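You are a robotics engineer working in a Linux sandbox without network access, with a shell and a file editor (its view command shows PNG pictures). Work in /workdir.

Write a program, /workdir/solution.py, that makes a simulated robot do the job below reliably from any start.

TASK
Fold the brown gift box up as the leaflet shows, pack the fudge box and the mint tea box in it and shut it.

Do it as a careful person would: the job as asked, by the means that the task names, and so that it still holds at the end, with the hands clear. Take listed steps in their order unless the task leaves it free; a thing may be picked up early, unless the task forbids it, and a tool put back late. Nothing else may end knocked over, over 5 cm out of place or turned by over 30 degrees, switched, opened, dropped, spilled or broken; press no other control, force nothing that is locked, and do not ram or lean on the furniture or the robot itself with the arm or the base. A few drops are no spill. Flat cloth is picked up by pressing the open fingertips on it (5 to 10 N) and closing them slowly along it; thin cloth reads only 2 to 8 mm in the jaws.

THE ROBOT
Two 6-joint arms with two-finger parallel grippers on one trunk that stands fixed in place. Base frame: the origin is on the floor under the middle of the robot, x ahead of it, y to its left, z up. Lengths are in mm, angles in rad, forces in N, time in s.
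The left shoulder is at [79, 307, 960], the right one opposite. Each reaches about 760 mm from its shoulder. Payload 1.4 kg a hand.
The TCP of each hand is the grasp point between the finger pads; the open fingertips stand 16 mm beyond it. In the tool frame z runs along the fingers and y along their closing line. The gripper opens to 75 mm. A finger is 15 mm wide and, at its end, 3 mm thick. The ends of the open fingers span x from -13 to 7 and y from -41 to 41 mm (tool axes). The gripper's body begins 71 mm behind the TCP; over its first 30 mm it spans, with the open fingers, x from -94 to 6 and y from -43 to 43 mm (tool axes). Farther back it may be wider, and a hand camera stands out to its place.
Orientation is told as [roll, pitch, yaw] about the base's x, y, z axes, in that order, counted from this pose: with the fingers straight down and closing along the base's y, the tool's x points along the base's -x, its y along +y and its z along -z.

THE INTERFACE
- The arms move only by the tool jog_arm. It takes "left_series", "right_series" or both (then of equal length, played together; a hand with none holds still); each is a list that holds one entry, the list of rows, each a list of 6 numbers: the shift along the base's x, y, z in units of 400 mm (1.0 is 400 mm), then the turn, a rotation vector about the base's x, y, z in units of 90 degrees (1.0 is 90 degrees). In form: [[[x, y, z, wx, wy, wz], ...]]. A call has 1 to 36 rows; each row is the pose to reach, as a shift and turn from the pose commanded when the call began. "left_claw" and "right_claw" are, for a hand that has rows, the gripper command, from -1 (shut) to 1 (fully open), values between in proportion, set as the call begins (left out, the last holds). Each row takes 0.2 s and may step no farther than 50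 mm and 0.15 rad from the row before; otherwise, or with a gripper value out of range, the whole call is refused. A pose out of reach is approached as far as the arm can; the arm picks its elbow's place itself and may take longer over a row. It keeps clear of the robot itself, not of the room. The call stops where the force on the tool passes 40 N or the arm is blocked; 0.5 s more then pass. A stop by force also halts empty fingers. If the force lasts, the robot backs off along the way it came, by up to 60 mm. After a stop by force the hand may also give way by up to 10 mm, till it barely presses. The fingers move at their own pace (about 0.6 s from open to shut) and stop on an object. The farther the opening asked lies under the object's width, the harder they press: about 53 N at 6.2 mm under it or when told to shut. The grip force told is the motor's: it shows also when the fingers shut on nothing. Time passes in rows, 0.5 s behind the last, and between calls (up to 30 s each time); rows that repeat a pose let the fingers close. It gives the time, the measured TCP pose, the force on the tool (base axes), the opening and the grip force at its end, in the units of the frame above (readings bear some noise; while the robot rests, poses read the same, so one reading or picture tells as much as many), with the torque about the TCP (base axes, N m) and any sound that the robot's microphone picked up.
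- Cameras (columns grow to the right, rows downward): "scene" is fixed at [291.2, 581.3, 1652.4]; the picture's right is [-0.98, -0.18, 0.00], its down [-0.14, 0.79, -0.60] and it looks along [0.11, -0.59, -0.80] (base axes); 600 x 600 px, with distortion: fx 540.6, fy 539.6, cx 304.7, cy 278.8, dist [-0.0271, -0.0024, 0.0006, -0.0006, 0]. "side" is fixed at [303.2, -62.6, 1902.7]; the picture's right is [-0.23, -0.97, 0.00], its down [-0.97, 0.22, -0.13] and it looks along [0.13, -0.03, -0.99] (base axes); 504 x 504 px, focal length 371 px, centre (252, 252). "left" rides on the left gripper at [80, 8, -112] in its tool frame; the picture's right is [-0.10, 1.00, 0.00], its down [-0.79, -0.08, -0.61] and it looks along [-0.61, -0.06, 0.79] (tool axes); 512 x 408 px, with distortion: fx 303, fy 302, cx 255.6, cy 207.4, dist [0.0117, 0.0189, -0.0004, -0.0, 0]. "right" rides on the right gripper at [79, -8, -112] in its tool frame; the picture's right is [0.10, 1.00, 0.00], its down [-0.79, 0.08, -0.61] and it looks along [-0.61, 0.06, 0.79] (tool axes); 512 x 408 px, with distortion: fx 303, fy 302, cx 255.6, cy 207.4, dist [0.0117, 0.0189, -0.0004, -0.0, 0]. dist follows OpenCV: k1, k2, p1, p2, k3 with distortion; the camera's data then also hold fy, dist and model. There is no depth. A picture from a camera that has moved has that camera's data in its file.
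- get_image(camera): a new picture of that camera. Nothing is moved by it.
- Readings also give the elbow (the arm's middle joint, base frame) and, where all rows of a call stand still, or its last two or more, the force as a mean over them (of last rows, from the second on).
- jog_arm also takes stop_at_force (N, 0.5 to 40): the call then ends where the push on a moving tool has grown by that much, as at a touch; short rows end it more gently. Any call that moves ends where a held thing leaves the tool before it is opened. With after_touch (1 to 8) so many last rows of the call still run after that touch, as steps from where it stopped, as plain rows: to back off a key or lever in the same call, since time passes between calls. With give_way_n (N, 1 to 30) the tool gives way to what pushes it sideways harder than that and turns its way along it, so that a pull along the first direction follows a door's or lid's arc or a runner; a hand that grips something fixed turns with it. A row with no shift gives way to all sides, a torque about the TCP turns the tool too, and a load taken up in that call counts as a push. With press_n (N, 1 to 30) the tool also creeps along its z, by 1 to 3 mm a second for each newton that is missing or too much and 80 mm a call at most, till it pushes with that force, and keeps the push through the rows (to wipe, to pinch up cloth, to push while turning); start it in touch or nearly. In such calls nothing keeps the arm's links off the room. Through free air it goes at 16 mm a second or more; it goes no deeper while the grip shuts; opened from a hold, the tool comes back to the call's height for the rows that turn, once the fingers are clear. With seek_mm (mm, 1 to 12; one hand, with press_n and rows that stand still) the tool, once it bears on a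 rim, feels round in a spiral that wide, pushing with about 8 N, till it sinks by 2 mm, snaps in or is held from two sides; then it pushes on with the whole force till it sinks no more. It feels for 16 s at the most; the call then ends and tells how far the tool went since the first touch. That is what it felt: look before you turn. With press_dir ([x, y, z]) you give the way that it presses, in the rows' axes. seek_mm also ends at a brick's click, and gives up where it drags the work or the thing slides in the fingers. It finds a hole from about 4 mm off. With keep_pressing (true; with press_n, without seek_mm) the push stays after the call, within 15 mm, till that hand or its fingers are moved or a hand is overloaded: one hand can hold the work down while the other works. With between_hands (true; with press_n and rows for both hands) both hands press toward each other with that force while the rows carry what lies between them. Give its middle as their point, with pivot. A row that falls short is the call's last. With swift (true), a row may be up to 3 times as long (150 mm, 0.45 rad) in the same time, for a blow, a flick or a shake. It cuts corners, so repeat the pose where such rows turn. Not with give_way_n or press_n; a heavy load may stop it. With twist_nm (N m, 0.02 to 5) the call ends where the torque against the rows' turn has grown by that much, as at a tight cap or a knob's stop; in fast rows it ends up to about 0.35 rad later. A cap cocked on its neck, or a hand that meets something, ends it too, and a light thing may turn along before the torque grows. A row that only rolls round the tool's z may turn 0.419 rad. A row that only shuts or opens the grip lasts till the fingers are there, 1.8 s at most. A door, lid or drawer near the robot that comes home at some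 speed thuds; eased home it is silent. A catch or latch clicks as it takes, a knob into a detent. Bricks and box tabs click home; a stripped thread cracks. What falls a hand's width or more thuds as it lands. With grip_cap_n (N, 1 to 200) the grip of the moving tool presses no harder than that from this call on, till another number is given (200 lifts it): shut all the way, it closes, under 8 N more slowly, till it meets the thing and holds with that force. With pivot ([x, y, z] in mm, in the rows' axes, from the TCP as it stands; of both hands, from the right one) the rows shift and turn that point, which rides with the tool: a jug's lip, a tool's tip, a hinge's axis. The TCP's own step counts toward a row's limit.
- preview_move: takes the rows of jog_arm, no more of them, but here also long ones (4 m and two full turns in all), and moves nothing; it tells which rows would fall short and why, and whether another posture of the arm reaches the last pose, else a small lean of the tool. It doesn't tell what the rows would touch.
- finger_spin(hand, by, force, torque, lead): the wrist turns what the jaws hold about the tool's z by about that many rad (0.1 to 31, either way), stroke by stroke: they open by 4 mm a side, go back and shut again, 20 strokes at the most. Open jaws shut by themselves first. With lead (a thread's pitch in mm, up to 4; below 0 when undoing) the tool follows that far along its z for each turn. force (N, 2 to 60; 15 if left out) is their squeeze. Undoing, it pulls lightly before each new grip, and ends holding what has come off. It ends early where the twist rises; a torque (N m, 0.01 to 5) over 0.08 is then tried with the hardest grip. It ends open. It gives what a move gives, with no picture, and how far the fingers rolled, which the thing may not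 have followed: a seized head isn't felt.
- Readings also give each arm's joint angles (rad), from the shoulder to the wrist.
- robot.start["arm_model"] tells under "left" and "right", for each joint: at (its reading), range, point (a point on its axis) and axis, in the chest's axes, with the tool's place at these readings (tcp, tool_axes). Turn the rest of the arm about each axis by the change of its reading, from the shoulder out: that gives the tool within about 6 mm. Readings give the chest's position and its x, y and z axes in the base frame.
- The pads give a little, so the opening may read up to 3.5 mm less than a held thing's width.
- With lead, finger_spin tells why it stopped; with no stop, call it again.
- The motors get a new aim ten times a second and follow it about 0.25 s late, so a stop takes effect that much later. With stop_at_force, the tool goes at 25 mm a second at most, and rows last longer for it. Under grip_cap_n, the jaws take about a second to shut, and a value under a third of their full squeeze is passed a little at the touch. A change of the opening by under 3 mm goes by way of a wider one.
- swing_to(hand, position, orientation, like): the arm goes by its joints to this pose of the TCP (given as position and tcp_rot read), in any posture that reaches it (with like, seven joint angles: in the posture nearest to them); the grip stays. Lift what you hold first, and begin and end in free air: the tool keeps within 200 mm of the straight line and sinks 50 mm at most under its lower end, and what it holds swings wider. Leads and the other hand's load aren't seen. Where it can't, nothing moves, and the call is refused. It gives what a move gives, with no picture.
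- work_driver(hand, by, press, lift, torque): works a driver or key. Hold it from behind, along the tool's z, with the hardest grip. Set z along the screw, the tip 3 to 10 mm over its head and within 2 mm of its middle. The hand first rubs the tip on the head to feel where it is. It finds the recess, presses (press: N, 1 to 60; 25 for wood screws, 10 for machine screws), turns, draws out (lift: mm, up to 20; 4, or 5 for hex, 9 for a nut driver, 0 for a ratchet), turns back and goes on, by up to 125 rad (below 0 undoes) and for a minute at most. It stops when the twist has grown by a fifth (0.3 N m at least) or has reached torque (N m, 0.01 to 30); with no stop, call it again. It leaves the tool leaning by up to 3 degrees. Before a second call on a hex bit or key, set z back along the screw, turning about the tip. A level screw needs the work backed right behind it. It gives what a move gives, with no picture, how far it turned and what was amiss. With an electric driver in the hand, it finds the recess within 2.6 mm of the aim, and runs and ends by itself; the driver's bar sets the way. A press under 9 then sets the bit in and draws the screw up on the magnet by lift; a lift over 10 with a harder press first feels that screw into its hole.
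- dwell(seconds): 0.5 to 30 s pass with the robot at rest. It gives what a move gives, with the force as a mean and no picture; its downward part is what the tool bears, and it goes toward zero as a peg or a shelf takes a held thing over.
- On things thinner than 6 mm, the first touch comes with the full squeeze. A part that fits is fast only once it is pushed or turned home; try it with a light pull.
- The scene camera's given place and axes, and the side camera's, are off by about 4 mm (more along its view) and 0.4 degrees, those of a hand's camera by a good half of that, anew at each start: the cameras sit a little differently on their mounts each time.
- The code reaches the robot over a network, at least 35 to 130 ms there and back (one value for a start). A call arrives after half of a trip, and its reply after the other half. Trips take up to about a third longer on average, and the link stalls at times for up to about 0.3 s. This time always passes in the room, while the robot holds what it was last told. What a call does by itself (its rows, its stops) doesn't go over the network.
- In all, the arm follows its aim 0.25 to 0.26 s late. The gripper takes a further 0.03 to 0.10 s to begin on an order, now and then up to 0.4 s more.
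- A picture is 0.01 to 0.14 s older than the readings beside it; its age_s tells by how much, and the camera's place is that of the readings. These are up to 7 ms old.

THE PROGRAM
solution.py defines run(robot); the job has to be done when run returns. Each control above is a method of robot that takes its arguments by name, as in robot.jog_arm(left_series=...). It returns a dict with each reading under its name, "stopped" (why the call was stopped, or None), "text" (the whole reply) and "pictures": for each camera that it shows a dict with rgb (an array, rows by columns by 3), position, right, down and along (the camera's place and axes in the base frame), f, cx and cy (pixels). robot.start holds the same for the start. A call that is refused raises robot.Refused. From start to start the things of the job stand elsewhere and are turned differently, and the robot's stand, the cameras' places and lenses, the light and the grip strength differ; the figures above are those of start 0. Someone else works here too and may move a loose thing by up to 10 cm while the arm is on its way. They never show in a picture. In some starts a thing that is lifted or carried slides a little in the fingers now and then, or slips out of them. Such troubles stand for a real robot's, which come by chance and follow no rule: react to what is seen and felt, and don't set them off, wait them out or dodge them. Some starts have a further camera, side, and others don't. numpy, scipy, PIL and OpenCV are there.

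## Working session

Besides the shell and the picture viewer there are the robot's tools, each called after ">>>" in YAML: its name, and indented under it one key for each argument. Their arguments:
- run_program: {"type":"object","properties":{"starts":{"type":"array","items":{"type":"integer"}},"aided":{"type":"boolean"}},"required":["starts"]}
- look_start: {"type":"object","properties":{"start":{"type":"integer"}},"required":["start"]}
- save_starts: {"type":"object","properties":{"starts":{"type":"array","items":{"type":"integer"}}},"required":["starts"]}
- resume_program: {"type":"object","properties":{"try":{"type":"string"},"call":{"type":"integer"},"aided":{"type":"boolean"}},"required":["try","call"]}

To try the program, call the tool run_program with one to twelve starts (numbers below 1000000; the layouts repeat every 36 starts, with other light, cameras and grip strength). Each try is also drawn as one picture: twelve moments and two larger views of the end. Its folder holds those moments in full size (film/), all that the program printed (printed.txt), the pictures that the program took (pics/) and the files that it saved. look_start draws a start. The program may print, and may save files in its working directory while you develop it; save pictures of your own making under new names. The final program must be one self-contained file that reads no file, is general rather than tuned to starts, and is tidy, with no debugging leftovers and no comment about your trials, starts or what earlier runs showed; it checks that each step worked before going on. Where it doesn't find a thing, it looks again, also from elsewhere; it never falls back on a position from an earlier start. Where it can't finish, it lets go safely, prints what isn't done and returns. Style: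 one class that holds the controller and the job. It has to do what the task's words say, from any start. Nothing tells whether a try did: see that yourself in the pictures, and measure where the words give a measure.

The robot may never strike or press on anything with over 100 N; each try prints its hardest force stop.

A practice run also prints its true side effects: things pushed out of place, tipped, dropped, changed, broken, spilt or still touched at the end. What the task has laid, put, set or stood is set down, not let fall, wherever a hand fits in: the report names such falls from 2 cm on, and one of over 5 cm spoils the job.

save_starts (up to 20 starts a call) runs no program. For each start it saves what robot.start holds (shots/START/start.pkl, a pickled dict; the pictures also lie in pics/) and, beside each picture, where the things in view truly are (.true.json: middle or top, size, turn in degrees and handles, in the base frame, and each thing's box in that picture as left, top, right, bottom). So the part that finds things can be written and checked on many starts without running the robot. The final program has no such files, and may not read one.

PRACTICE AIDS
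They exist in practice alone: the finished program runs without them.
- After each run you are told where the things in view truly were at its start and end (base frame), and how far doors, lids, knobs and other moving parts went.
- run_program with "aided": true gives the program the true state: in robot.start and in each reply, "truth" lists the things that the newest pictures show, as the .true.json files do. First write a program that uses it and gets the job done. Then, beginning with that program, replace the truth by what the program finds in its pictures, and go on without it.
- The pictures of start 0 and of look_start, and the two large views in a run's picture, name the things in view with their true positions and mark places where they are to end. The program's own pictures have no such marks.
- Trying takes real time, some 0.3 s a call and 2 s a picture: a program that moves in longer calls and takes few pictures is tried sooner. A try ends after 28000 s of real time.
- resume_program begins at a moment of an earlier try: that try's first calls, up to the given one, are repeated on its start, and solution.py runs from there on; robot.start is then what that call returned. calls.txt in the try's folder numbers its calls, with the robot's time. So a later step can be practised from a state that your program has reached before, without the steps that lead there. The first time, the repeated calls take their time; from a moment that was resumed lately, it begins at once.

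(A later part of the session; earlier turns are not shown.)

```bash
cd /workdir && cat src/a_head.py src/b_arm.py
```

```text
"""Folds a flat mailer box, packs two small boxes in it and shuts it.

The box's own frame has its origin on the table under the middle of the box's floor, u toward
the lid, v to the left and z up. Lengths are in mm, forces in N, hinge angles in degrees.
"""
import re
from contextlib import suppress
from copy import copy
from types import SimpleNamespace

import cv2
import numpy as np
from scipy.ndimage import map_coordinates
from scipy.spatial.transform import Rotation

HANDS = ('left', 'right')
SIDE = {'left': 1, 'right': -1}
OTHER = {'left': 'right', 'right': 'left'}
TABLE = 740.0
TRUNK = (810.0, 855.0)  # the heights between which the plate under the shoulders lies
FINGERTIP = 16.0
OPEN = 75.0
DOWN = np.array([0.0, 0.0, -1.0])

# The arms: joints in use, their stiffness (N mm / rad), the lag that their friction causes, and
# the play and the share of flex that lie between the motors and the links.
JOINTS = [0, 1, 3, 4, 5, 6]
STIFFNESS = np.array([80e3, 80e3, 80e3, 10e3, 10e3, 10e3])
FRICTION = np.radians([0.4, 1.25, 0.9, 0.8, 0.6, 0.7])
PLAY = np.radians([0.13, 0.02, 0.02, 0.12, 0.12, 0.25])
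FLEX = 0.07
# Spread of what the readings hide: joint offsets, sag, tool turn (degrees), tool and base shift.
HIDDEN = np.array([1, 1, 1, 2, 2, 2, 0.1, 1.5, 1.5, 2.5, 2.5, 0.5, 0.6, 0.6, 0.6, 2.5, 2.5, 2.5, 10, 10, 5])
# A finger's outline in the tool frame, from the fingertip: x, thickness, z.
FINGER = np.array([(7, 3, 0), (-8, 3, 0), (-42, 12, -40), (-66, 17, -57), (-94, 22, -66), (-94, 22, -87),
                   (7, 22, -87)], float)
ROCKED = 14.0  # how far the flat lid's weight tips the floor while only the front wall stands
LID_HINGE = np.array([66.3, 0.0, 66.5])
THROAT = np.array([7.0, 0.0, -78.0])  # the bar that spans the fingers' roots
APEX = (5.0, 2.1)  # the corner of a fingertip that its camera sees: x, and y beyond the pad

# Places of the left hand over the table (x, y, height, then out, ahead, yaw as in tool) for the first looks.
SURVEY = [(380, 280, 240, 0, 4, -90), (300, 300, 260, 25, 25, -30), (420, 160, 260, 10, 18, -70)]
PARK = (380, 345, 190, 12, 8, -80)
CALIBRATION = [(300, 200, 230, 20, 10, 0), (300, 130, 130, 0, 25, 0), (340, 150, 130, 35, 0, 0),
               (330, 170, 150, 45, 20, 20), (390, 250, 120, 55, 10, 0), (370, 130, 150, 10, 10, 50),
               (430, 170, 140, 10, 10, -45), (380, 210, 110, 25, 0, -90), (400, 150, 170, 0, 0, -110),
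               (320, 200, 190, 10, 0, -60)]

# Poses of the box (x, y, yaw): while its lid lies flat, while its sides are folded, and while it is shut.
FIRST_PLACES = np.array([(358, 35, 25), (355, 60, 30), (355, 95, 33)], float)
SIDES_PLACE = np.array([415.0, 0.0, 0.0])
LID_PLACE = np.array([400.0, 0.0, 0.0])
# Where the hands come low over the table beside the box: from and to x, from and to y.
LOW_WAYS = [(280, 490, 0, 375), (355, 435, -370, 0), (340, 480, -305, 0)]
# Where a fingertip may press on the blank to slide it.
SPOTS = [(0, 190), (0, -190), (95, 130), (95, -130), (-95, 130), (-95, -130), (190, 115), (190, -115), (200, 0), (-90, 0)]
# While the lid is carried down: its tilt, and the push toward its hinge.
CLOSING = [(12, 2.5), (22, 2.5), (32, 2.8), (44, 2.8), (54, 2.5), (62, 2.2), (71, 2.0)]

CELL = 5.0
MAP_X, MAP_Y = np.meshgrid(np.arange(0, 1050, CELL), np.arange(-700, 700, CELL), indexing='ij')


def vec(*values):
    return np.array(values, float)


def unit(v):
    return np.asarray(v, float) / np.linalg.norm(v)


def expm(w):
    return Rotation.from_rotvec(w).as_matrix()


def logm(matrix):
    return Rotation.from_matrix(matrix).as_rotvec()


def turn(axis, degrees):
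    return expm(np.eye(3)['xyz'.index(axis)] * np.radians(degrees))


def cos(degrees):
    return np.cos(np.radians(degrees))


def sin(degrees):
    return np.sin(np.radians(degrees))


def tool(out=0, ahead=0, yaw=0):
    """A left hand's axes: fingers down, turned by yaw, then leaning back and out to its side."""
    return turn('x', -out) @ turn('y', -ahead) @ turn('z', yaw) @ np.diag([-1.0, 1.0, -1.0])


def blank_panels():
    """The blank's panels, parents first: name -> parent, point on the hinge, its axis, outline."""
    def both(half):
        return half + [(u, -v) for u, v in reversed(half)]

    panels = {
        'floor': (None, (64, 0), (0, 1), both([(-64, 103.3), (64, 103.3)])),
        'front wall': ('floor', (-64, 0), (0, 1),
                       both([(-64, 100), (-128.7, 100), (-128.7, 11), (-121, 8), (-117.7, 1)])),
        'back wall': ('floor', (64, 0), (0, -1), both([(64, 100), (129, 100)])),
        'lid': ('back wall', (129, 0), (0, -1), both([(129, 92), (253.3, 92)])),
        'tuck flap': ('lid', (253.3, 0), (0, -1), both([(253.3, 88), (293, 88), (303, 85.3), (310.3, 78), (313, 68)])),
    }
    ear = [(126, 100), (124, 135), (111, 160), (70, 160), (67, 157), (67, 100)]
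    for hand, s in SIDE.items():
        for name, parent, hinge, outline in (
                ('front ear', 'front wall', 99.9, [(-u, v) for u, v in ear]),
                ('back ear', 'back wall', 99.9, ear),
                ('outer wall', 'floor', 103.3, [(-65, 103.3), (-65, 168.3), (65, 168.3), (65, 103.3)]),
                ('wall top', hand + ' outer wall', 168.3, [(-62, 168.3), (-62, 175), (62, 175), (62, 168.3)]),
                ('inner wall', hand + ' wall top', 175,
                 [(-62, 175), (-58, 238), (-46, 238), (-44, 241), (-24, 241), (-22, 238), (22, 238), (24, 241),
                  (44, 241), (46, 238), (58, 238), (62, 175)]),
                ('lid wing', 'lid', 92.1,
                 [(130, 92), (133, 103), (141, 118), (155, 131), (184, 148), (227, 148), (247, 92)])):
            panels[f'{hand} {name}'] = (parent, (0, s * hinge), (s, 0), [(u, s * v) for u, v in outline])
    return panels


PANELS = blank_panels()
LEAFLET = (420, 193, 275)
ITEMS = {'fudge box': (110, 52, 20), 'mint tea box': (100, 55, 20)}
CORNERS = np.array([(x, y, z) for x in (-0.5, 0.5) for y in (-0.5, 0.5) for z in (0, 1)])


class GiftBoxPacker:
    """Drives the two arms, reads the cameras and does the job step by step."""

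    def __init__(self, robot):
        self.robot = robot
        self.reading = robot.start
        self.fixed = {name: np.zeros(6) for name in robot.start['pictures'] if name not in HANDS}
        self.tones = {}
        self.arms = {}
        for hand in HANDS:
            model, chest = robot.start['arm_model'][hand], np.array(robot.start['chest position'])
            axis = np.array(model['axis'])[JOINTS]
            axes = Rotation.from_matrix(np.array(model['tool_axes']).T).as_matrix()
            self.arms[hand] = SimpleNamespace(
                zero=np.array(model['at'])[JOINTS], limits=np.array(model['range'])[JOINTS],
                point=np.array(model['point'])[JOINTS] + chest, axis=axis / np.linalg.norm(axis, axis=1)[:, None],
                tip=np.array(model['tcp']) + chest + FINGERTIP * axes[:, 2], axes=axes,
                errors=np.zeros(len(HIDDEN)), doubt=np.diag(HIDDEN ** 2.0), camera_shift=np.zeros(3),
                lag=np.zeros(6), rise=0.0, bears=np.zeros(3))
            self.forget_command(hand)
        self.unsure = False
        self.clicks = 0
        self.box = np.zeros(3)
        self.angles = dict.fromkeys(PANELS, 0.0)
        self.table = None
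        self.leaflet = None
        self.items = dict.fromkeys(ITEMS)
        self.load = None

    # ------------------------------------------------------------------ the arms

    def motors(self, hand):
        return np.array(self.reading[hand + '_joint angles'])[JOINTS]

    def joints(self, hand):
        return self.motors(hand) - self.arms[hand].lag

    def gap(self, hand):
        return self.reading[hand + '_finger_gap']

    def forget_command(self, hand):
        """At the start and after a stop the robot is commanded to where it stands."""
        arm = self.arms[hand]
        axes = Rotation.from_euler('xyz', self.reading[hand + '_tcp_rot']).as_matrix() @ tool()
        arm.sent = np.array(self.reading[hand + '_position']), axes
        arm.aim, arm.heading, arm.side, arm.push = self.joints(hand), np.zeros(6), np.zeros(6), np.zeros(3)

    def chain(self, hand, q):
        """The fingertip, the tool's axes and the joints' axes and points, as the readings have them."""
        arm = self.arms[hand]
        rotation, shift, axis, point = np.eye(3), np.zeros(3), [], []
        for own_axis, own_point, step in zip(arm.axis, arm.point, expm(arm.axis * (q - arm.zero)[:, None])):
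            axis.append(rotation @ own_axis)
            point.append(rotation @ own_point + shift)
            shift = shift + rotation @ (own_point - step @ own_point)
            rotation = rotation @ step
        return rotation @ arm.tip + shift, rotation @ arm.axes, np.array(axis), np.array(point)

    def error_model(self, hand, q):
        """Also the Jacobian, and how each hidden error shifts and turns the fingertip."""
        tip, axes, axis, point = self.chain(hand, q)
        jacobian = np.r_[np.cross(axis, tip - point).T, axis.T]
        load = np.cross(axis, tip + axes @ vec(-44, 0, -126) - point)[:, 2] / 300
        none, degree = np.zeros((3, 3)), np.radians(1)
        effect = np.c_[degree * jacobian, degree * jacobian * load, np.r_[none, degree * axes], np.r_[axes, none],
                       np.r_[np.eye(3), none]]
        return tip, axes, jacobian, effect

    def true_pose(self, hand, q=None):
        tip, axes, jacobian, effect = self.error_model(hand, self.joints(hand) if q is None else q)
        error = effect @ self.arms[hand].errors
        return tip + error[:3], expm(error[3:]) @ axes, jacobian

    def solve(self, hand, tip, axes, q):
        """Joint angles near q that bring the true fingertip to this pose, or None."""
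        scale = vec(300, 300, 300, 1, 1, 1)
        for _ in range(60):
            now, now_axes, jacobian = self.true_pose(hand, q)
            miss = np.r_[tip - now, logm(axes @ now_axes.T)] / scale
            if np.abs(miss).max() < 4e-4:
                limits = self.arms[hand].limits
                return q if min((q - limits[:, 0]).min(), (limits[:, 1] - q).min()) > 0.025 else None
            jacobian = jacobian / scale[:, None]
            step = jacobian.T @ np.linalg.solve(jacobian @ jacobian.T + 1e-4 * np.eye(6), miss)
            q = q + step * min(1, 0.4 / np.abs(step).max())
        return None

    def posture(self, hand, tip, axes):
        """Joint angles for a pose, with the elbow up, whatever the arm's present ones are."""
        arm = self.arms[hand]
        wrist = tip + axes @ vec(-44, 0, -182) - arm.point[0]
        bearing = np.arctan2(wrist[1], wrist[0]) * np.sign(arm.axis[0, 2])
        for roll in (0, -1.3, 1.3):
            q = self.solve(hand, tip, axes, vec(bearing, 0.6, 1.6, 0.6, 1.57, roll))
            if q is not None:
                return q
        return None

    def move(self, ways, step=30.0, gaps=None, rest=0, **options):
        """Takes each hand along its way: poses of (fingertip, axes, push that it exerts there).

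        A hand that holds the box down meanwhile leans against the other hand's sideways push.
        """
        ways = {hand: way if isinstance(way, list) else [way] for hand, way in ways.items()}
        last = {hand: self.true_pose(hand, self.arms[hand].aim)[:2] + (self.arms[hand].push,) for hand in ways}
        paths = {hand: [] for hand in ways}
        for i in range(max(map(len, ways.values()))):
            goal = {hand: way[min(i, len(way) - 1)] for hand, way in ways.items()}
            change = {hand: (goal[hand][0] - tip, logm(goal[hand][1] @ axes.T), goal[hand][2] - push)
                      for hand, (tip, axes, push) in last.items()}
            count = max(int(np.linalg.norm(part) / size + 0.95) for parts in change.values()
                        for part, size in zip(parts, (step, min(0.12, step / 100), 4))) or 1
            for hand, (tip, axes, push) in last.items():
                shift, spin, more = change[hand]
                for share in np.arange(1, count + 1) / count:
                    q = self.solve(hand, tip + share * shift, expm(share * spin) @ axes,
                                   paths[hand][-1][0] if paths[hand] else self.arms[hand].aim)
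                    if q is None:
                        raise RuntimeError(f'the {hand} arm cannot reach {(tip + share * shift).round()}')
                    paths[hand].append((q, push + share * more))
            last = goal
        for hand in list(paths):
            holder = self.arms[OTHER[hand]]
            if OTHER[hand] not in paths and holder.push[2] < -10:
                paths[OTHER[hand]] = [(holder.aim, np.r_[-0.7 * push[:2], holder.push[2]]) for _, push in paths[hand]]
        self.play({hand: path + path[-1:] * rest for hand, path in paths.items()}, gaps, **options)

    def swing(self, goals, gaps=None):
        """Takes each hand to its pose through free air, by its joints."""
        ends = {hand: self.posture(hand, *goal[:2]) for hand, goal in goals.items()}
        for hand, q in ends.items():
            if q is None:
                raise RuntimeError(f'the {hand} arm cannot reach {goals[hand][0].round()}')
        count = int(max(np.abs(q - self.arms[hand].aim).max() for hand, q in ends.items()) / 0.1) + 2
        shares = (1 - np.cos(np.linspace(0, np.pi, count + 1)[1:])) / 2
        self.play({hand: [(self.arms[hand].aim + share * (q - self.arms[hand].aim), np.zeros(3)) for share in shares]
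                   for hand, q in ends.items()}, gaps)

    def grip(self, gaps, rows=3, **options):
        self.play({hand: [(self.arms[hand].aim, self.arms[hand].push)] * rows for hand in gaps}, gaps, **options)

    def wait(self, seconds):
        self.reading = self.robot.dwell(seconds=seconds)

    def renew_command(self):
        """After a stop the commanded poses are unsure: commands both hands, in free air, to where they are."""
        for hand in HANDS if self.unsure else ():
            self.forget_command(hand)
            self.reading = self.robot.swing_to(
                hand=hand, position=list(self.reading[hand + '_position']),
                orientation=list(self.reading[hand + '_tcp_rot']), like=list(self.reading[hand + '_joint angles']))
        self.unsure = False

    def play(self, paths, gaps=None, slips=False, tries=4, **options):
        """Plays joint paths, aiming beyond them by what the joints' friction and the push take away.

        A jolt, or card that slips between the fingers, ends a call; the rest of the paths is then played anew.
        """
        count = len(next(iter(paths.values())))
        poses = {hand: [self.arms[hand].sent] * (count + 1) for hand in HANDS}
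        for hand, path in paths.items():
            arm, anchor = self.arms[hand], self.joints(hand)
            for i, (q, push) in enumerate(path):
                moves = np.abs(q - anchor) > np.radians(0.12)
                arm.heading = np.where(moves, np.sign(q - anchor), arm.heading / 2)
                anchor, arm.side = np.where(moves, q, anchor), np.where(moves, arm.heading, arm.side)
                _, axes, jacobian = self.true_pose(hand, q)
                give = np.r_[push, np.cross(axes @ arm.bears, push)] @ jacobian / STIFFNESS
                arm.lag = arm.side * PLAY + FLEX * give
                tip, axes = self.chain(hand, q + arm.lag + arm.heading * FRICTION + give)[:2]
                poses[hand][i + 1] = tip - FINGERTIP * axes[:, 2], axes
                arm.aim, arm.push = q, push
        rows, sources = {hand: [] for hand in HANDS}, []
        for i in range(count):
            change = {hand: (way[i + 1][0] - way[i][0], logm(way[i + 1][1] @ way[i][1].T))
                      for hand, way in poses.items()}
            parts = 1 + int(max(max(np.linalg.norm(shift) / 48, np.linalg.norm(spin) / 0.145)
                                for shift, spin in change.values()))
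            sources += [i] * parts
            for hand, (shift, spin) in change.items():
                rows[hand] += [(poses[hand][i][0] + share * shift, expm(share * spin) @ poses[hand][i][1])
                               for share in np.arange(1, parts + 1) / parts]
        for hand, gap in (gaps or {}).items():
            options[hand + '_claw'] = float(np.clip(2 * gap / OPEN - 1, -1, 1))
        for first in range(0, len(sources), 36):
            series = {}
            for hand, arm in self.arms.items():
                batch = rows[hand][first:first + 36]
                series[hand + '_series'] = [[np.r_[(place - arm.sent[0]) / 400,
                                                   logm(axes @ arm.sent[1].T) / (np.pi / 2)].tolist()
                                             for place, axes in batch]]
                arm.sent = batch[-1]
            self.reading = self.robot.jog_arm(**series, **options)
            self.clicks += self.reading['text'].count('click')
            reason = self.reading['stopped'] or ('out of reach' if 'out of reach' in self.reading['text'] else None)
            if not reason:
                continue
            whole = {hand: paths.get(hand, [(arm.aim, arm.push)] * count) for hand, arm in self.arms.items()}
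            for hand in HANDS:
                self.forget_command(hand)
            self.unsure = True
            if slips and 'left the tool' in reason:
                return
            row = re.search(r'row (\d+).*(left the tool|force on the tool|blocked)', reason)
            done = sources[min(first + int(row[1]), len(sources) - 1)] if row else 0
            astray = {i: max(np.linalg.norm(self.true_pose(hand)[0] - self.true_pose(hand, path[i][0])[0])
                             for hand, path in whole.items()) for i in range(done, max(done - 4, -1), -1)}
            done = next((i for i in astray if astray[i] < 30), None)
            if not row or done is None or tries == 1 or (self.load and row[2] == 'left the tool'):
                raise RuntimeError(f'the arms stopped: {reason}')
            ease = 0.75 if row[2] == 'blocked' else 1.0
            return self.play({hand: [(q, ease * push) for q, push in path[done:]] for hand, path in whole.items()},
                             slips=slips, tries=tries - 1, **options)

    def at(self, hand, tip, axes, push=(0, 0, 0), box=None):
        """A pose that is told in the box's frame for the left hand; the right hand's is its mirror image."""
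        x, y, yaw = self.box if box is None else box
        mirror = np.diag([1.0, SIDE[hand], 1.0])
        frame = turn('z', yaw) @ mirror
        return vec(x, y, TABLE + self.arms[hand].rise) + frame @ tip, frame @ axes @ mirror, frame @ push

    def place_of(self, hand):
        """Where the fingertip is in the box's frame, told as for the left hand."""
        origin, _, _ = self.at(hand, (0, 0, 0), np.eye(3))
        return turn('z', -self.box[2]) @ (self.true_pose(hand)[0] - origin) * vec(1, SIDE[hand], 1)
```

```bash
cd /workdir && cat src/d_prep.py src/e_fold.py
```

```text
    # ------------------------------------------------------------------ getting ready

    def hover(self, place, y=0.0):
        """Both hands, open, to this place of the left hand and to its mirror image."""
        self.swing({hand: self.at(hand, place[:3], tool(*place[3:]), box=(0, y, 0)) for hand in HANDS},
                   dict.fromkeys(HANDS, OPEN))

    def park(self, *hands):
        """Takes hands, by way of a height over the walls, to where they are clear of the box and see it."""
        ways = {}
        for hand in hands or HANDS:
            tip, axes, _ = self.true_pose(hand, self.arms[hand].aim)
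            goal = self.at(hand, PARK[:3], tool(*PARK[3:]), box=(0, self.box[1], 0))
            ways[hand] = [(tip, axes, np.zeros(3)), (np.maximum(tip, (0, -np.inf, TABLE + 100)), axes, np.zeros(3)), goal]
        self.move(ways, step=40)

    def calibrate(self):
        """Finds the flat blank and learns from it where the cameras and the fingertips truly are."""
        def look_from(place):
            self.hover(place)
            return [self.look(name) for name in (*HANDS, *self.fixed)]

        for arm in self.arms.values():
            arm.errors, arm.doubt, arm.camera_shift = np.zeros(len(HIDDEN)), np.diag(HIDDEN ** 2.0), np.zeros(3)
        for place in SURVEY:
            views = look_from(place)
            if self.find_blank(views) > 0.55:
                break
        else:
            raise RuntimeError('the blank is not to be seen')
        self.align_fixed(views[2:])
        good, sightings = {hand: [] for hand in HANDS}, {hand: [] for hand in HANDS}
        for spot in CALIBRATION:
            self.hover(spot, 0.6 * self.box[1])
            for view in map(self.look, HANDS):
                if self.learn_errors(view, sightings[view.name]):
                    good[view.name].append(view)
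        self.trace(f'good {[len(seen) for seen in good.values()]}')
        before, views = self.box, look_from(place)
        self.find_blank(views)
        if np.abs(self.box - before).max() > 6 or min(map(len, good.values())) < 5:
            raise RuntimeError('the pictures of the blank do not agree')
        for hand in HANDS:
            self.learn_fingertips(hand, good[hand])
        self.map_room(views + good['left'][2:] + good['right'][2:])

    # ------------------------------------------------------------------ holding and moving the box

    def touch(self, hand, point, axes, way, push=(0, 0, 0), gap=0.0, box=None):
        """The pose in which the fingers' end, coming along this way, just meets a point."""
        corners = np.array([(x, s * (gap / 2 + 3), 0) for x in (-8, 6) for s in (1, -1)]) @ axes.T
        weights = np.exp(corners @ unit(way) / 1.5)
        return self.at(hand, point - weights @ corners / weights.sum(), axes, push, box)

    def pad(self, hand, point, axes, finger, push=(0, 0, 0), gap=OPEN):
        """The pose in which the end of one finger's pad is at a point; finger is 1 or -1 along the tool's y."""
        return self.at(hand, point - axes[:, 1] * finger * gap / 2, axes, push)

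    def hold(self, hand, spot, axes, force=20.0, above=60):
        """Sets a shut hand on the card from above and leaves it pressing there."""
        def pose(height, push=0.0):
            return self.touch(hand, vec(*spot, 3) - axes[:, 2] * (height - 3), axes, DOWN, push * DOWN)

        self.move({hand: [pose(above), pose(12)]}, gaps={hand: 0})
        self.move({hand: [pose(3), pose(3, force)]}, step=5)

    def feel_table(self, hand, pose):
        """Goes to a pose in which a finger should just touch the table, presses lightly and learns where it does."""
        tip, axes, _ = pose
        self.move({hand: [(tip + (0, 0, 10), axes, np.zeros(3)), pose, (tip, axes, 6 * DOWN)]}, step=12, rest=1)
        self.arms[hand].rise += np.clip(self.true_pose(hand)[0][2] - tip[2], -8, 8)
        self.trace(f'felt {self.arms[hand].rise:.1f}')

    def check_card(self, hand):
        if not 0.8 < self.gap(hand) < 8:
            raise RuntimeError(f'the {hand} hand has no card between its fingers')

    def miss(self, hand):
        """Where a fingertip is, from where it should be."""
        return self.true_pose(hand)[0] - self.true_pose(hand, self.arms[hand].aim)[0]

    def astray(self, hand):
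        return np.linalg.norm(self.miss(hand))

    def draw_back(self, hand, way, **options):
        """Ends a hand's push and draws it back along its fingers."""
        tip, axes, _ = self.true_pose(hand, self.arms[hand].aim)
        self.move({hand: [(tip - back * axes[:, 2], axes, np.zeros(3)) for back in (0, 15, way)]}, **options)

    def lift(self, hand, height=60, **options):
        """Takes a hand straight up."""
        tip, axes, _ = self.true_pose(hand, self.arms[hand].aim)
        self.move({hand: [(tip, axes, np.zeros(3)), (tip + (0, 0, height), axes, np.zeros(3))]}, **options)

    def drag(self, goal, force=7.0, above=60):
        """Slides the blank to a new pose under two fingertips."""
        def pose(hand, spot, box, height=3.0, push=0.0):
            point = turn('z', box[2]) @ vec(*spot, height) + (*box[:2], 0)
            return self.touch(hand, point * (1, SIDE[hand], 1), tool(22, 8, -75), DOWN, push * DOWN, box=np.zeros(3))

        def cost(hand, spot):
            x, y, _ = middle = (self.box + goal) / 2
            room = min(20, *(self.room(hand, pose(hand, spot, box)) for box in (self.box, goal)))
            return np.linalg.norm(pose(hand, spot, middle)[0][:2] - (max(x, 350), y + SIDE[hand] * 220)) - 8 * room

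        def poses(*where):
            return {hand: pose(hand, spots[hand], *where) for hand in HANDS}

        def ways(*stages):
            return {hand: [stage[hand] for stage in stages] for hand in HANDS}

        flat = SPOTS[:2] if any(self.angles.values()) else SPOTS
        spots = {hand: min(flat, key=lambda spot: cost(hand, spot)) for hand in HANDS}
        self.move(ways(poses(self.box, above), poses(self.box, 12)), gaps=dict.fromkeys(HANDS, 0))
        self.move(ways(poses(self.box, 3), poses(self.box, 3, force)), step=5)
        stages = []
        for before, box in zip(np.linspace(self.box, goal, 7), np.linspace(self.box, goal, 7)[1:]):
            start, stage = poses(before, 3), poses(box, 3, force)
            stages.append({hand: (tip, axes, push + 0.4 * force * (tip - start[hand][0]) / (np.linalg.norm(tip - start[hand][0]) + 1))
                           for hand, (tip, axes, push) in stage.items()})
        self.move(ways(*stages), step=12)
        for _ in range(3):
            misses = {hand: (tip - self.true_pose(hand)[0]) * (1, 1, 0) for hand, (tip, _, _) in stages[-1].items()}
            self.trace('drag')
            if max(map(np.linalg.norm, misses.values())) < 4:
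                break
            self.move({hand: (self.true_pose(hand, self.arms[hand].aim)[0] + misses[hand], *stages[-1][hand][1:])
                       for hand in HANDS}, step=8, rest=1)
        self.move(ways(poses(goal, 3, force), poses(goal, 3), poses(goal, 15), poses(goal, above)), step=15)
        self.box = np.array(goal, float)

    # ------------------------------------------------------------------ folding

    def trace(self, tag):
        pass

    def pinch_up(self, hand, hinge, edge, axes, angle=50, press=21.0, above=60):
        """Pinches a flat flap between its hinge and its free edge and rocks the hand, which bends the flap up."""
        hinge, edge = vec(*hinge, 3), vec(*edge, 3)
        along, width = unit(edge - hinge), np.linalg.norm(edge - hinge)
        foot = edge - (OPEN - 6) * along

        def pose(degrees, height=0.0, force=0.0, gap=OPEN):
            rock = expm(np.cross(along, -DOWN) * np.radians(degrees - tilt))
            return self.at(hand, foot + rock @ along * gap / 2 - height * DOWN, rock @ axes, force * DOWN)

        for tilt in (2.0, 2.8, 1.0, 2.0, 3.3, 0.3):
            self.move({hand: [pose(0, above), pose(0, 35)]}, gaps={hand: OPEN}, grip_cap_n=200)
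            self.measure(by=hand)
            self.move({hand: [pose(0, 10), pose(0, 5), pose(0), pose(0, 0, press)]}, step=8, rest=1)
            self.grip({hand: 0}, rows=5, grip_cap_n=14)
            gap = self.gap(hand)
            self.trace('pinched')
            if gap > width - 4:
                self.move({hand: [pose(degrees, 0, press, gap) for degrees in np.linspace(0, angle, 9)[1:]]},
                          step=8, slips=True)
                self.trace('rocked')
            if self.gap(hand) > width - 8 and gap > width - 4:
                self.move({hand: [pose(angle, 0, 4), pose(angle - 6, 0, 2), pose(angle - 12, 8), pose(angle - 25, above)]},
                          step=15, gaps={hand: OPEN}, grip_cap_n=200)
                self.renew_command()
                return
            self.lift(hand, 25, gaps={hand: self.gap(hand) + 4})
            self.renew_command()
        raise RuntimeError('a flap could not be lifted')

    def fold_front_wall(self):
        def pose(angle, pushing=True, offset=(0, 0, 0)):
            fold = turn('y', angle)
            radius = np.interp(angle, (20, 45, 70, 90), (61, 55, 52, 44))
            sink = np.interp(angle, (20, 45, 70, 85), (15, 10, 4, 0))
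            force = np.interp(angle, (20, 50, 135, 146), (3.5, 4.5, 7, 10)) * pushing
            way = turn('y', np.interp(angle, (20, 40, 70, 146), (90, 70, 70, 140)))[:, 2]
            return self.touch('right', vec(-64, 55, 1.5) + fold @ vec(-radius, 0, -1.5 - sink) + offset,
                              tool(28, np.interp(angle, (20, 50, 130), (5, 15, 25)), -90), way, force * way)

        holding = tool(33, -5, -90)
        self.move({'right': pose(20, False, (-12, 0, 90)), 'left': self.at('left', (38, 85, 80), holding)},
                  gaps=dict.fromkeys(HANDS, 0))
        self.hold('left', (38, 35), holding, 18)
        self.measure('front wall', by='right')
        if self.angles['front wall'] < 15:
            raise RuntimeError('the front wall lies too flat to get under it')
        start = np.clip(self.angles['front wall'], 20, 45)
        self.move({'right': [pose(start, False, (-12, 0, z)) for z in (40, 15, 7, 0)]}, step=20)
        for angles in ([start], np.linspace(start, 55, 5)[1:], (65, 75, 90), (100, 110, 120), (130, 138, 146)):
            self.move({'right': [pose(angle) for angle in angles]}, step=8, rest=1)
            self.trace(angles[-1])
            if self.astray('right') > 28:
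                raise RuntimeError('the front wall does not give way')
        self.wait(6)
        self.move({'right': [pose(angle, False) for angle in (120, 100, 80, 70)] + [pose(70, False, (0, 0, 70))]}, step=15)
        self.lift('left', 90)
        self.angles.update({'front wall': 86, 'floor': ROCKED})

    def fold_back_wall(self):
        def gripping(angle, out=0.0, slant=26):
            fold = turn('y', -angle)
            ear = fold @ turn('x', np.interp(angle, (35, 70, 115, 160), (8, 0, 0, -22)))
            axes = ear @ turn('z', -slant) @ tool(90)
            return self.at('left', vec(64, 100, 1.5) + ear @ vec(42, 40 + out, 0), axes)

        def under(back, height):
            axes = turn('z', -min(26, self.box[2] + 2)) @ turn('y', 4) @ tool(62)
            return self.pad('left', vec(104 + back * sin(26), 140 + back * cos(26), height), axes, 1, gap=44)

        holding = tool(30, 10, -90)
        self.swing({'left': under(45, 60)}, {'left': 44})
        self.move({'right': self.at('right', (0, 100, 100), holding)}, gaps={'right': 0})
        self.hold('right', (15, 45), holding, 12)
        self.angles['floor'] = 0
        self.measure('back wall', 'left back ear')
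        self.feel_table('left', under(42, 2.5))
        self.move({'left': [under(42, 9), under(30, 7.5), under(0, 8)]}, step=12)
        self.trace(14)
        self.move({'left': gripping(35)}, step=12, rest=3, gaps={'left': 0})
        self.trace(35)
        self.check_card('left')
        self.park('right')
        start, goal = self.box.copy(), vec(410, -45, 7)
        for angles in ((45, 55, 65, 75, 85, 95), (105, 115, 125), (135, 145, 152, 160)):
            way = []
            for angle in angles:
                self.box = start + np.clip((angle - 65) / 60, 0, 1) * (goal - start)
                way.append(gripping(angle))
            self.move({'left': way}, step=12, rest=1)
            self.trace(angle)
        self.wait(6)
        start, goal, way = self.box.copy(), vec(390, 0, 0), []
        for angle in (145, 130, 110, 95, 88):
            self.box = start + np.clip((140 - angle) / 45, 0, 1) * (goal - start)
            way.append(gripping(angle))
        self.move({'left': way}, step=15)
        self.angles['back wall'] = 86
        self.grip({'left': 42})
        self.move({'left': [gripping(88, 30, 28), gripping(88, 60, 45)]})
        self.trace(75)

    def hold_front_wall(self, hand, place):
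        """Grips the front wall from above, slides the box to this place and holds it down there."""
        axes = tool(33, 0, -90)

        def pose(back, press=0.0):
            return self.at(hand, vec(-65, 45, 35) - axes[:, 2] * back, axes, press * DOWN)

        self.move({hand: [pose(110), pose(55)]}, gaps={hand: 56})
        self.move({hand: pose(0)}, step=15)
        self.grip({hand: 0}, rows=4)
        self.check_card(hand)
        self.box = np.array(place, float)
        self.move({hand: [pose(0), pose(0, 11)]}, step=10)
        self.trace('held')

    def hold_back_ear(self, hand):
        """Grips a folded back ear lightly and presses it down on the floor, which stands the back wall upright."""
        def pose(wall, back=0.0, press=0.0):
            axes = tool(-2, 0.75 * wall - 37, 0)
            return self.at(hand, vec(64, 100, 1.5) + turn('y', -wall) @ vec(37, 0, 48) - axes[:, 2] * back, axes, press * DOWN)

        self.move({hand: [pose(70, 100), pose(70, 50)]}, gaps={hand: 50})
        self.move({hand: pose(70)}, step=15)
        self.grip({hand: 0.6}, rows=4)
        self.trace('ear gripped')
        self.move({hand: [pose(82, 0, 2), pose(91, 0, 4), pose(91, 0, 16)]}, step=6, rest=1)
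        self.trace('ear held')

    def let_go(self, hand, gap=45):
        """Ends a hand's push, opens it and draws it back along its fingers."""
        tip, axes, _ = self.true_pose(hand, self.arms[hand].aim)
        self.move({hand: (tip, axes, np.zeros(3))})
        self.grip({hand: gap}, rows=2)
        self.move({hand: (tip - 80 * axes[:, 2], axes, np.zeros(3))}, step=20)

    def sweep(self, hand, hinge, leans, force, far):
        """Sweeps a flap far inward about an upright hinge with a shut hand, so that it comes to rest square."""
        s = np.sign(hinge[0])

        def pose(angle, pushing=True, offset=(0, 0, 0)):
            axes = tool(*(np.interp(angle, (0, 90, 150), row) for row in leans))
            way = vec(-s * cos(angle), -sin(angle), 0)
            point = hinge + 44 * vec(-s * sin(angle), cos(angle), 0) - 1.5 * way + offset
            point[2] = min(point[2], 160)
            return self.touch(hand, point, axes, way, pushing * np.interp(angle, (0, 150), (0, force)) * way)

        self.move({hand: [pose(-50, False, (0, 70, 90)), pose(-50, False, (0, 45, 25))]}, gaps={hand: 0})
        self.move({hand: [pose(angle) for angle in (-50, -25, 0, 25, 50, 75)]}, step=12)
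        self.trace('half')
        self.move({hand: [pose(angle) for angle in np.linspace(95, far, 4)]}, step=10, rest=1)
        self.trace('far')
        self.wait(5)
        self.move({hand: [pose(angle, False) for angle in (125, 95, 65)] + [pose(65, False, (0, 50, 70))]}, step=15)
        self.trace('left')

    def fold_ear(self, hand, wall):
        if wall == 'back':
            self.sweep(hand, vec(65, 100, 24), ((45, 45, 45), (30, 33, 35), (20, 20, 34)), 2.2, 152)
        else:
            self.sweep(hand, vec(-65, 100, 24), ((28, 40, 42), (20, 12, -5), (-90, -85, -75)), 2.2, 152)
        self.angles[f'{hand} {wall} ear'] = 90

    def side_point(self, outer, roll, reach):
        """A point on the inner wall's outside, and the way into the card there; roll is the turn from the outer wall."""
        top, inner = outer + roll / 4, outer + roll
        way = vec(0, -sin(inner), cos(inner))
        return vec(0, 103.3 + 65 * cos(outer) + 6.7 * cos(top) + reach * cos(inner),
                   1.5 + 65 * sin(outer) + 6.7 * sin(top) + reach * sin(inner)) - 1.5 * way, way

    def raise_side(self, hand):
        """Stands a side's outer wall up."""
        def pose(radius, angle, out, force=0.0):
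            way = vec(0, -sin(angle), cos(angle))
            point = vec(0, 103.3 + radius * cos(angle), 1.5 + radius * sin(angle)) - 1.5 * way
            return self.touch(hand, point, tool(out, 25, 0), way, force * way)

        def low(v, z, out=55):
            return self.touch(hand, vec(0, v, z), tool(out, 25, 0), DOWN)

        self.move({hand: [low(265, 50), low(262, 25)]}, gaps={hand: 0})
        self.measure(hand + ' inner wall', by=hand)
        self.feel_table(hand, low(258, 0))
        self.move({hand: [low(258, 7), low(245, 6), low(222, 6)]}, step=10)
        self.move({hand: [pose(118, 10, 55), pose(117, 20, 55, 1), pose(115, 35, 52, 1), pose(113, 50, 48, 1),
                          pose(111, 62, 45, 1), pose(109, 74, 42, 1)]}, step=12, rest=4)
        self.trace('lifted')
        self.move({hand: [pose(110, 50, 48), pose(110, 28, 55), pose(100, 14, 55), pose(76, 16, 55)]}, step=15, rest=1)
        self.trace('deep')
        self.move({hand: [pose(74, angle, 58 - angle / 5, 0.5 + angle / 60) for angle in (25, 40, 55, 70, 85, 98)]}, step=10, rest=1)
        self.trace('up')
        self.wait(5)
        self.move({hand: [pose(74, angle, 58 - angle / 5) for angle in (80, 60, 45)] + [pose(115, 48, 40)]}, step=20)
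        self.trace('rests')
        self.angles[hand + ' outer wall'] = 50

    def roll_side(self, hand):
        """Rolls the inner wall over with one finger while the other backs the outer wall, and presses it home."""
        def pose(outer, roll, out, gap, back=0.0):
            point, way = self.side_point(outer, roll, 47)
            axes = tool(out, np.interp(roll, (60, 150), (28, 45)), 0)
            return self.pad(hand, point + (15, 0, 0) - (back + np.interp(roll, (30, 100), (3, 0))) * way, axes, -1, gap=gap)

        def backing(v, z, out):
            return self.pad(hand, vec(15, v, z), tool(out, 28, 0), 1, gap=66)

        if self.angles[hand + ' inner wall'] < 50:
            self.move({hand: pose(50, 21, 38, OPEN, 20)}, gaps={hand: OPEN})
            self.move({hand: [pose(50, 21, 38, OPEN), pose(90, 35, 32, OPEN), pose(92, 60, 30, OPEN)]}, step=10)
        else:
            self.move({hand: backing(185, 60, 45)}, gaps={hand: 66})
            self.move({hand: [backing(150, 32, 45), backing(125, 40, 45), backing(105, 48, 42)]}, step=10)
        self.trace('roll 60')
        for roll, out, gap in (90, 26, 66), (120, 10, 50), (150, 0, 32), (170, 0, 17):
            self.move({hand: [pose(90, roll - 12, out + 4, gap), pose(90, roll, out, gap)]}, step=8, gaps={hand: gap}, rest=1)
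            self.trace(f'roll {roll}')
            if self.astray(hand) > 24 or self.gap(hand) > gap + 8:
                raise RuntimeError('the side wall does not roll over')
            self.angles.update({hand + ' wall top': 0.2 * roll, hand + ' inner wall': 0.45 * roll})

    def press_home(self, hand):
        """Presses a rolled side wall down with the gripper's throat, squeezing it lightly, till its tabs click in."""
        def astride(top, press=0.0):
            axes = tool(0, 45, 0)
            return self.at(hand, vec(-32, 100, top) - axes @ THROAT, axes, press * DOWN)

        self.move({hand: astride(76)}, gaps={hand: 9.3}, rest=2)
        self.box[1] += SIDE[hand] * (self.place_of(hand)[1] - 100)
        self.trace('loose')
        self.arms[hand].bears = THROAT
        for press, gap in ((16, 9.3), (26, 9.3), (32, 9.3), (32, 8.6), (32, 10.5), (35, 8.0), (37, 9.3), (37, 10.5)):
            with suppress(RuntimeError):
                self.move({hand: astride(69, press)}, step=4, gaps={hand: gap}, rest=4, tries=1)
            self.trace(f'press {press} {gap}')
            if self.clicks >= 2:
                break
        self.move({hand: astride(69)})
        self.arms[hand].bears = np.zeros(3)
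        self.grip({hand: 30})
        self.lift(hand, 80)
        if self.clicks < 2:
            raise RuntimeError('its tabs did not click home')
        self.angles.update({'back wall': 88, 'front wall': 88, f'{hand} outer wall': 90, f'{hand} wall top': 80,
                            f'{hand} inner wall': 100})
        self.trace('free')
```

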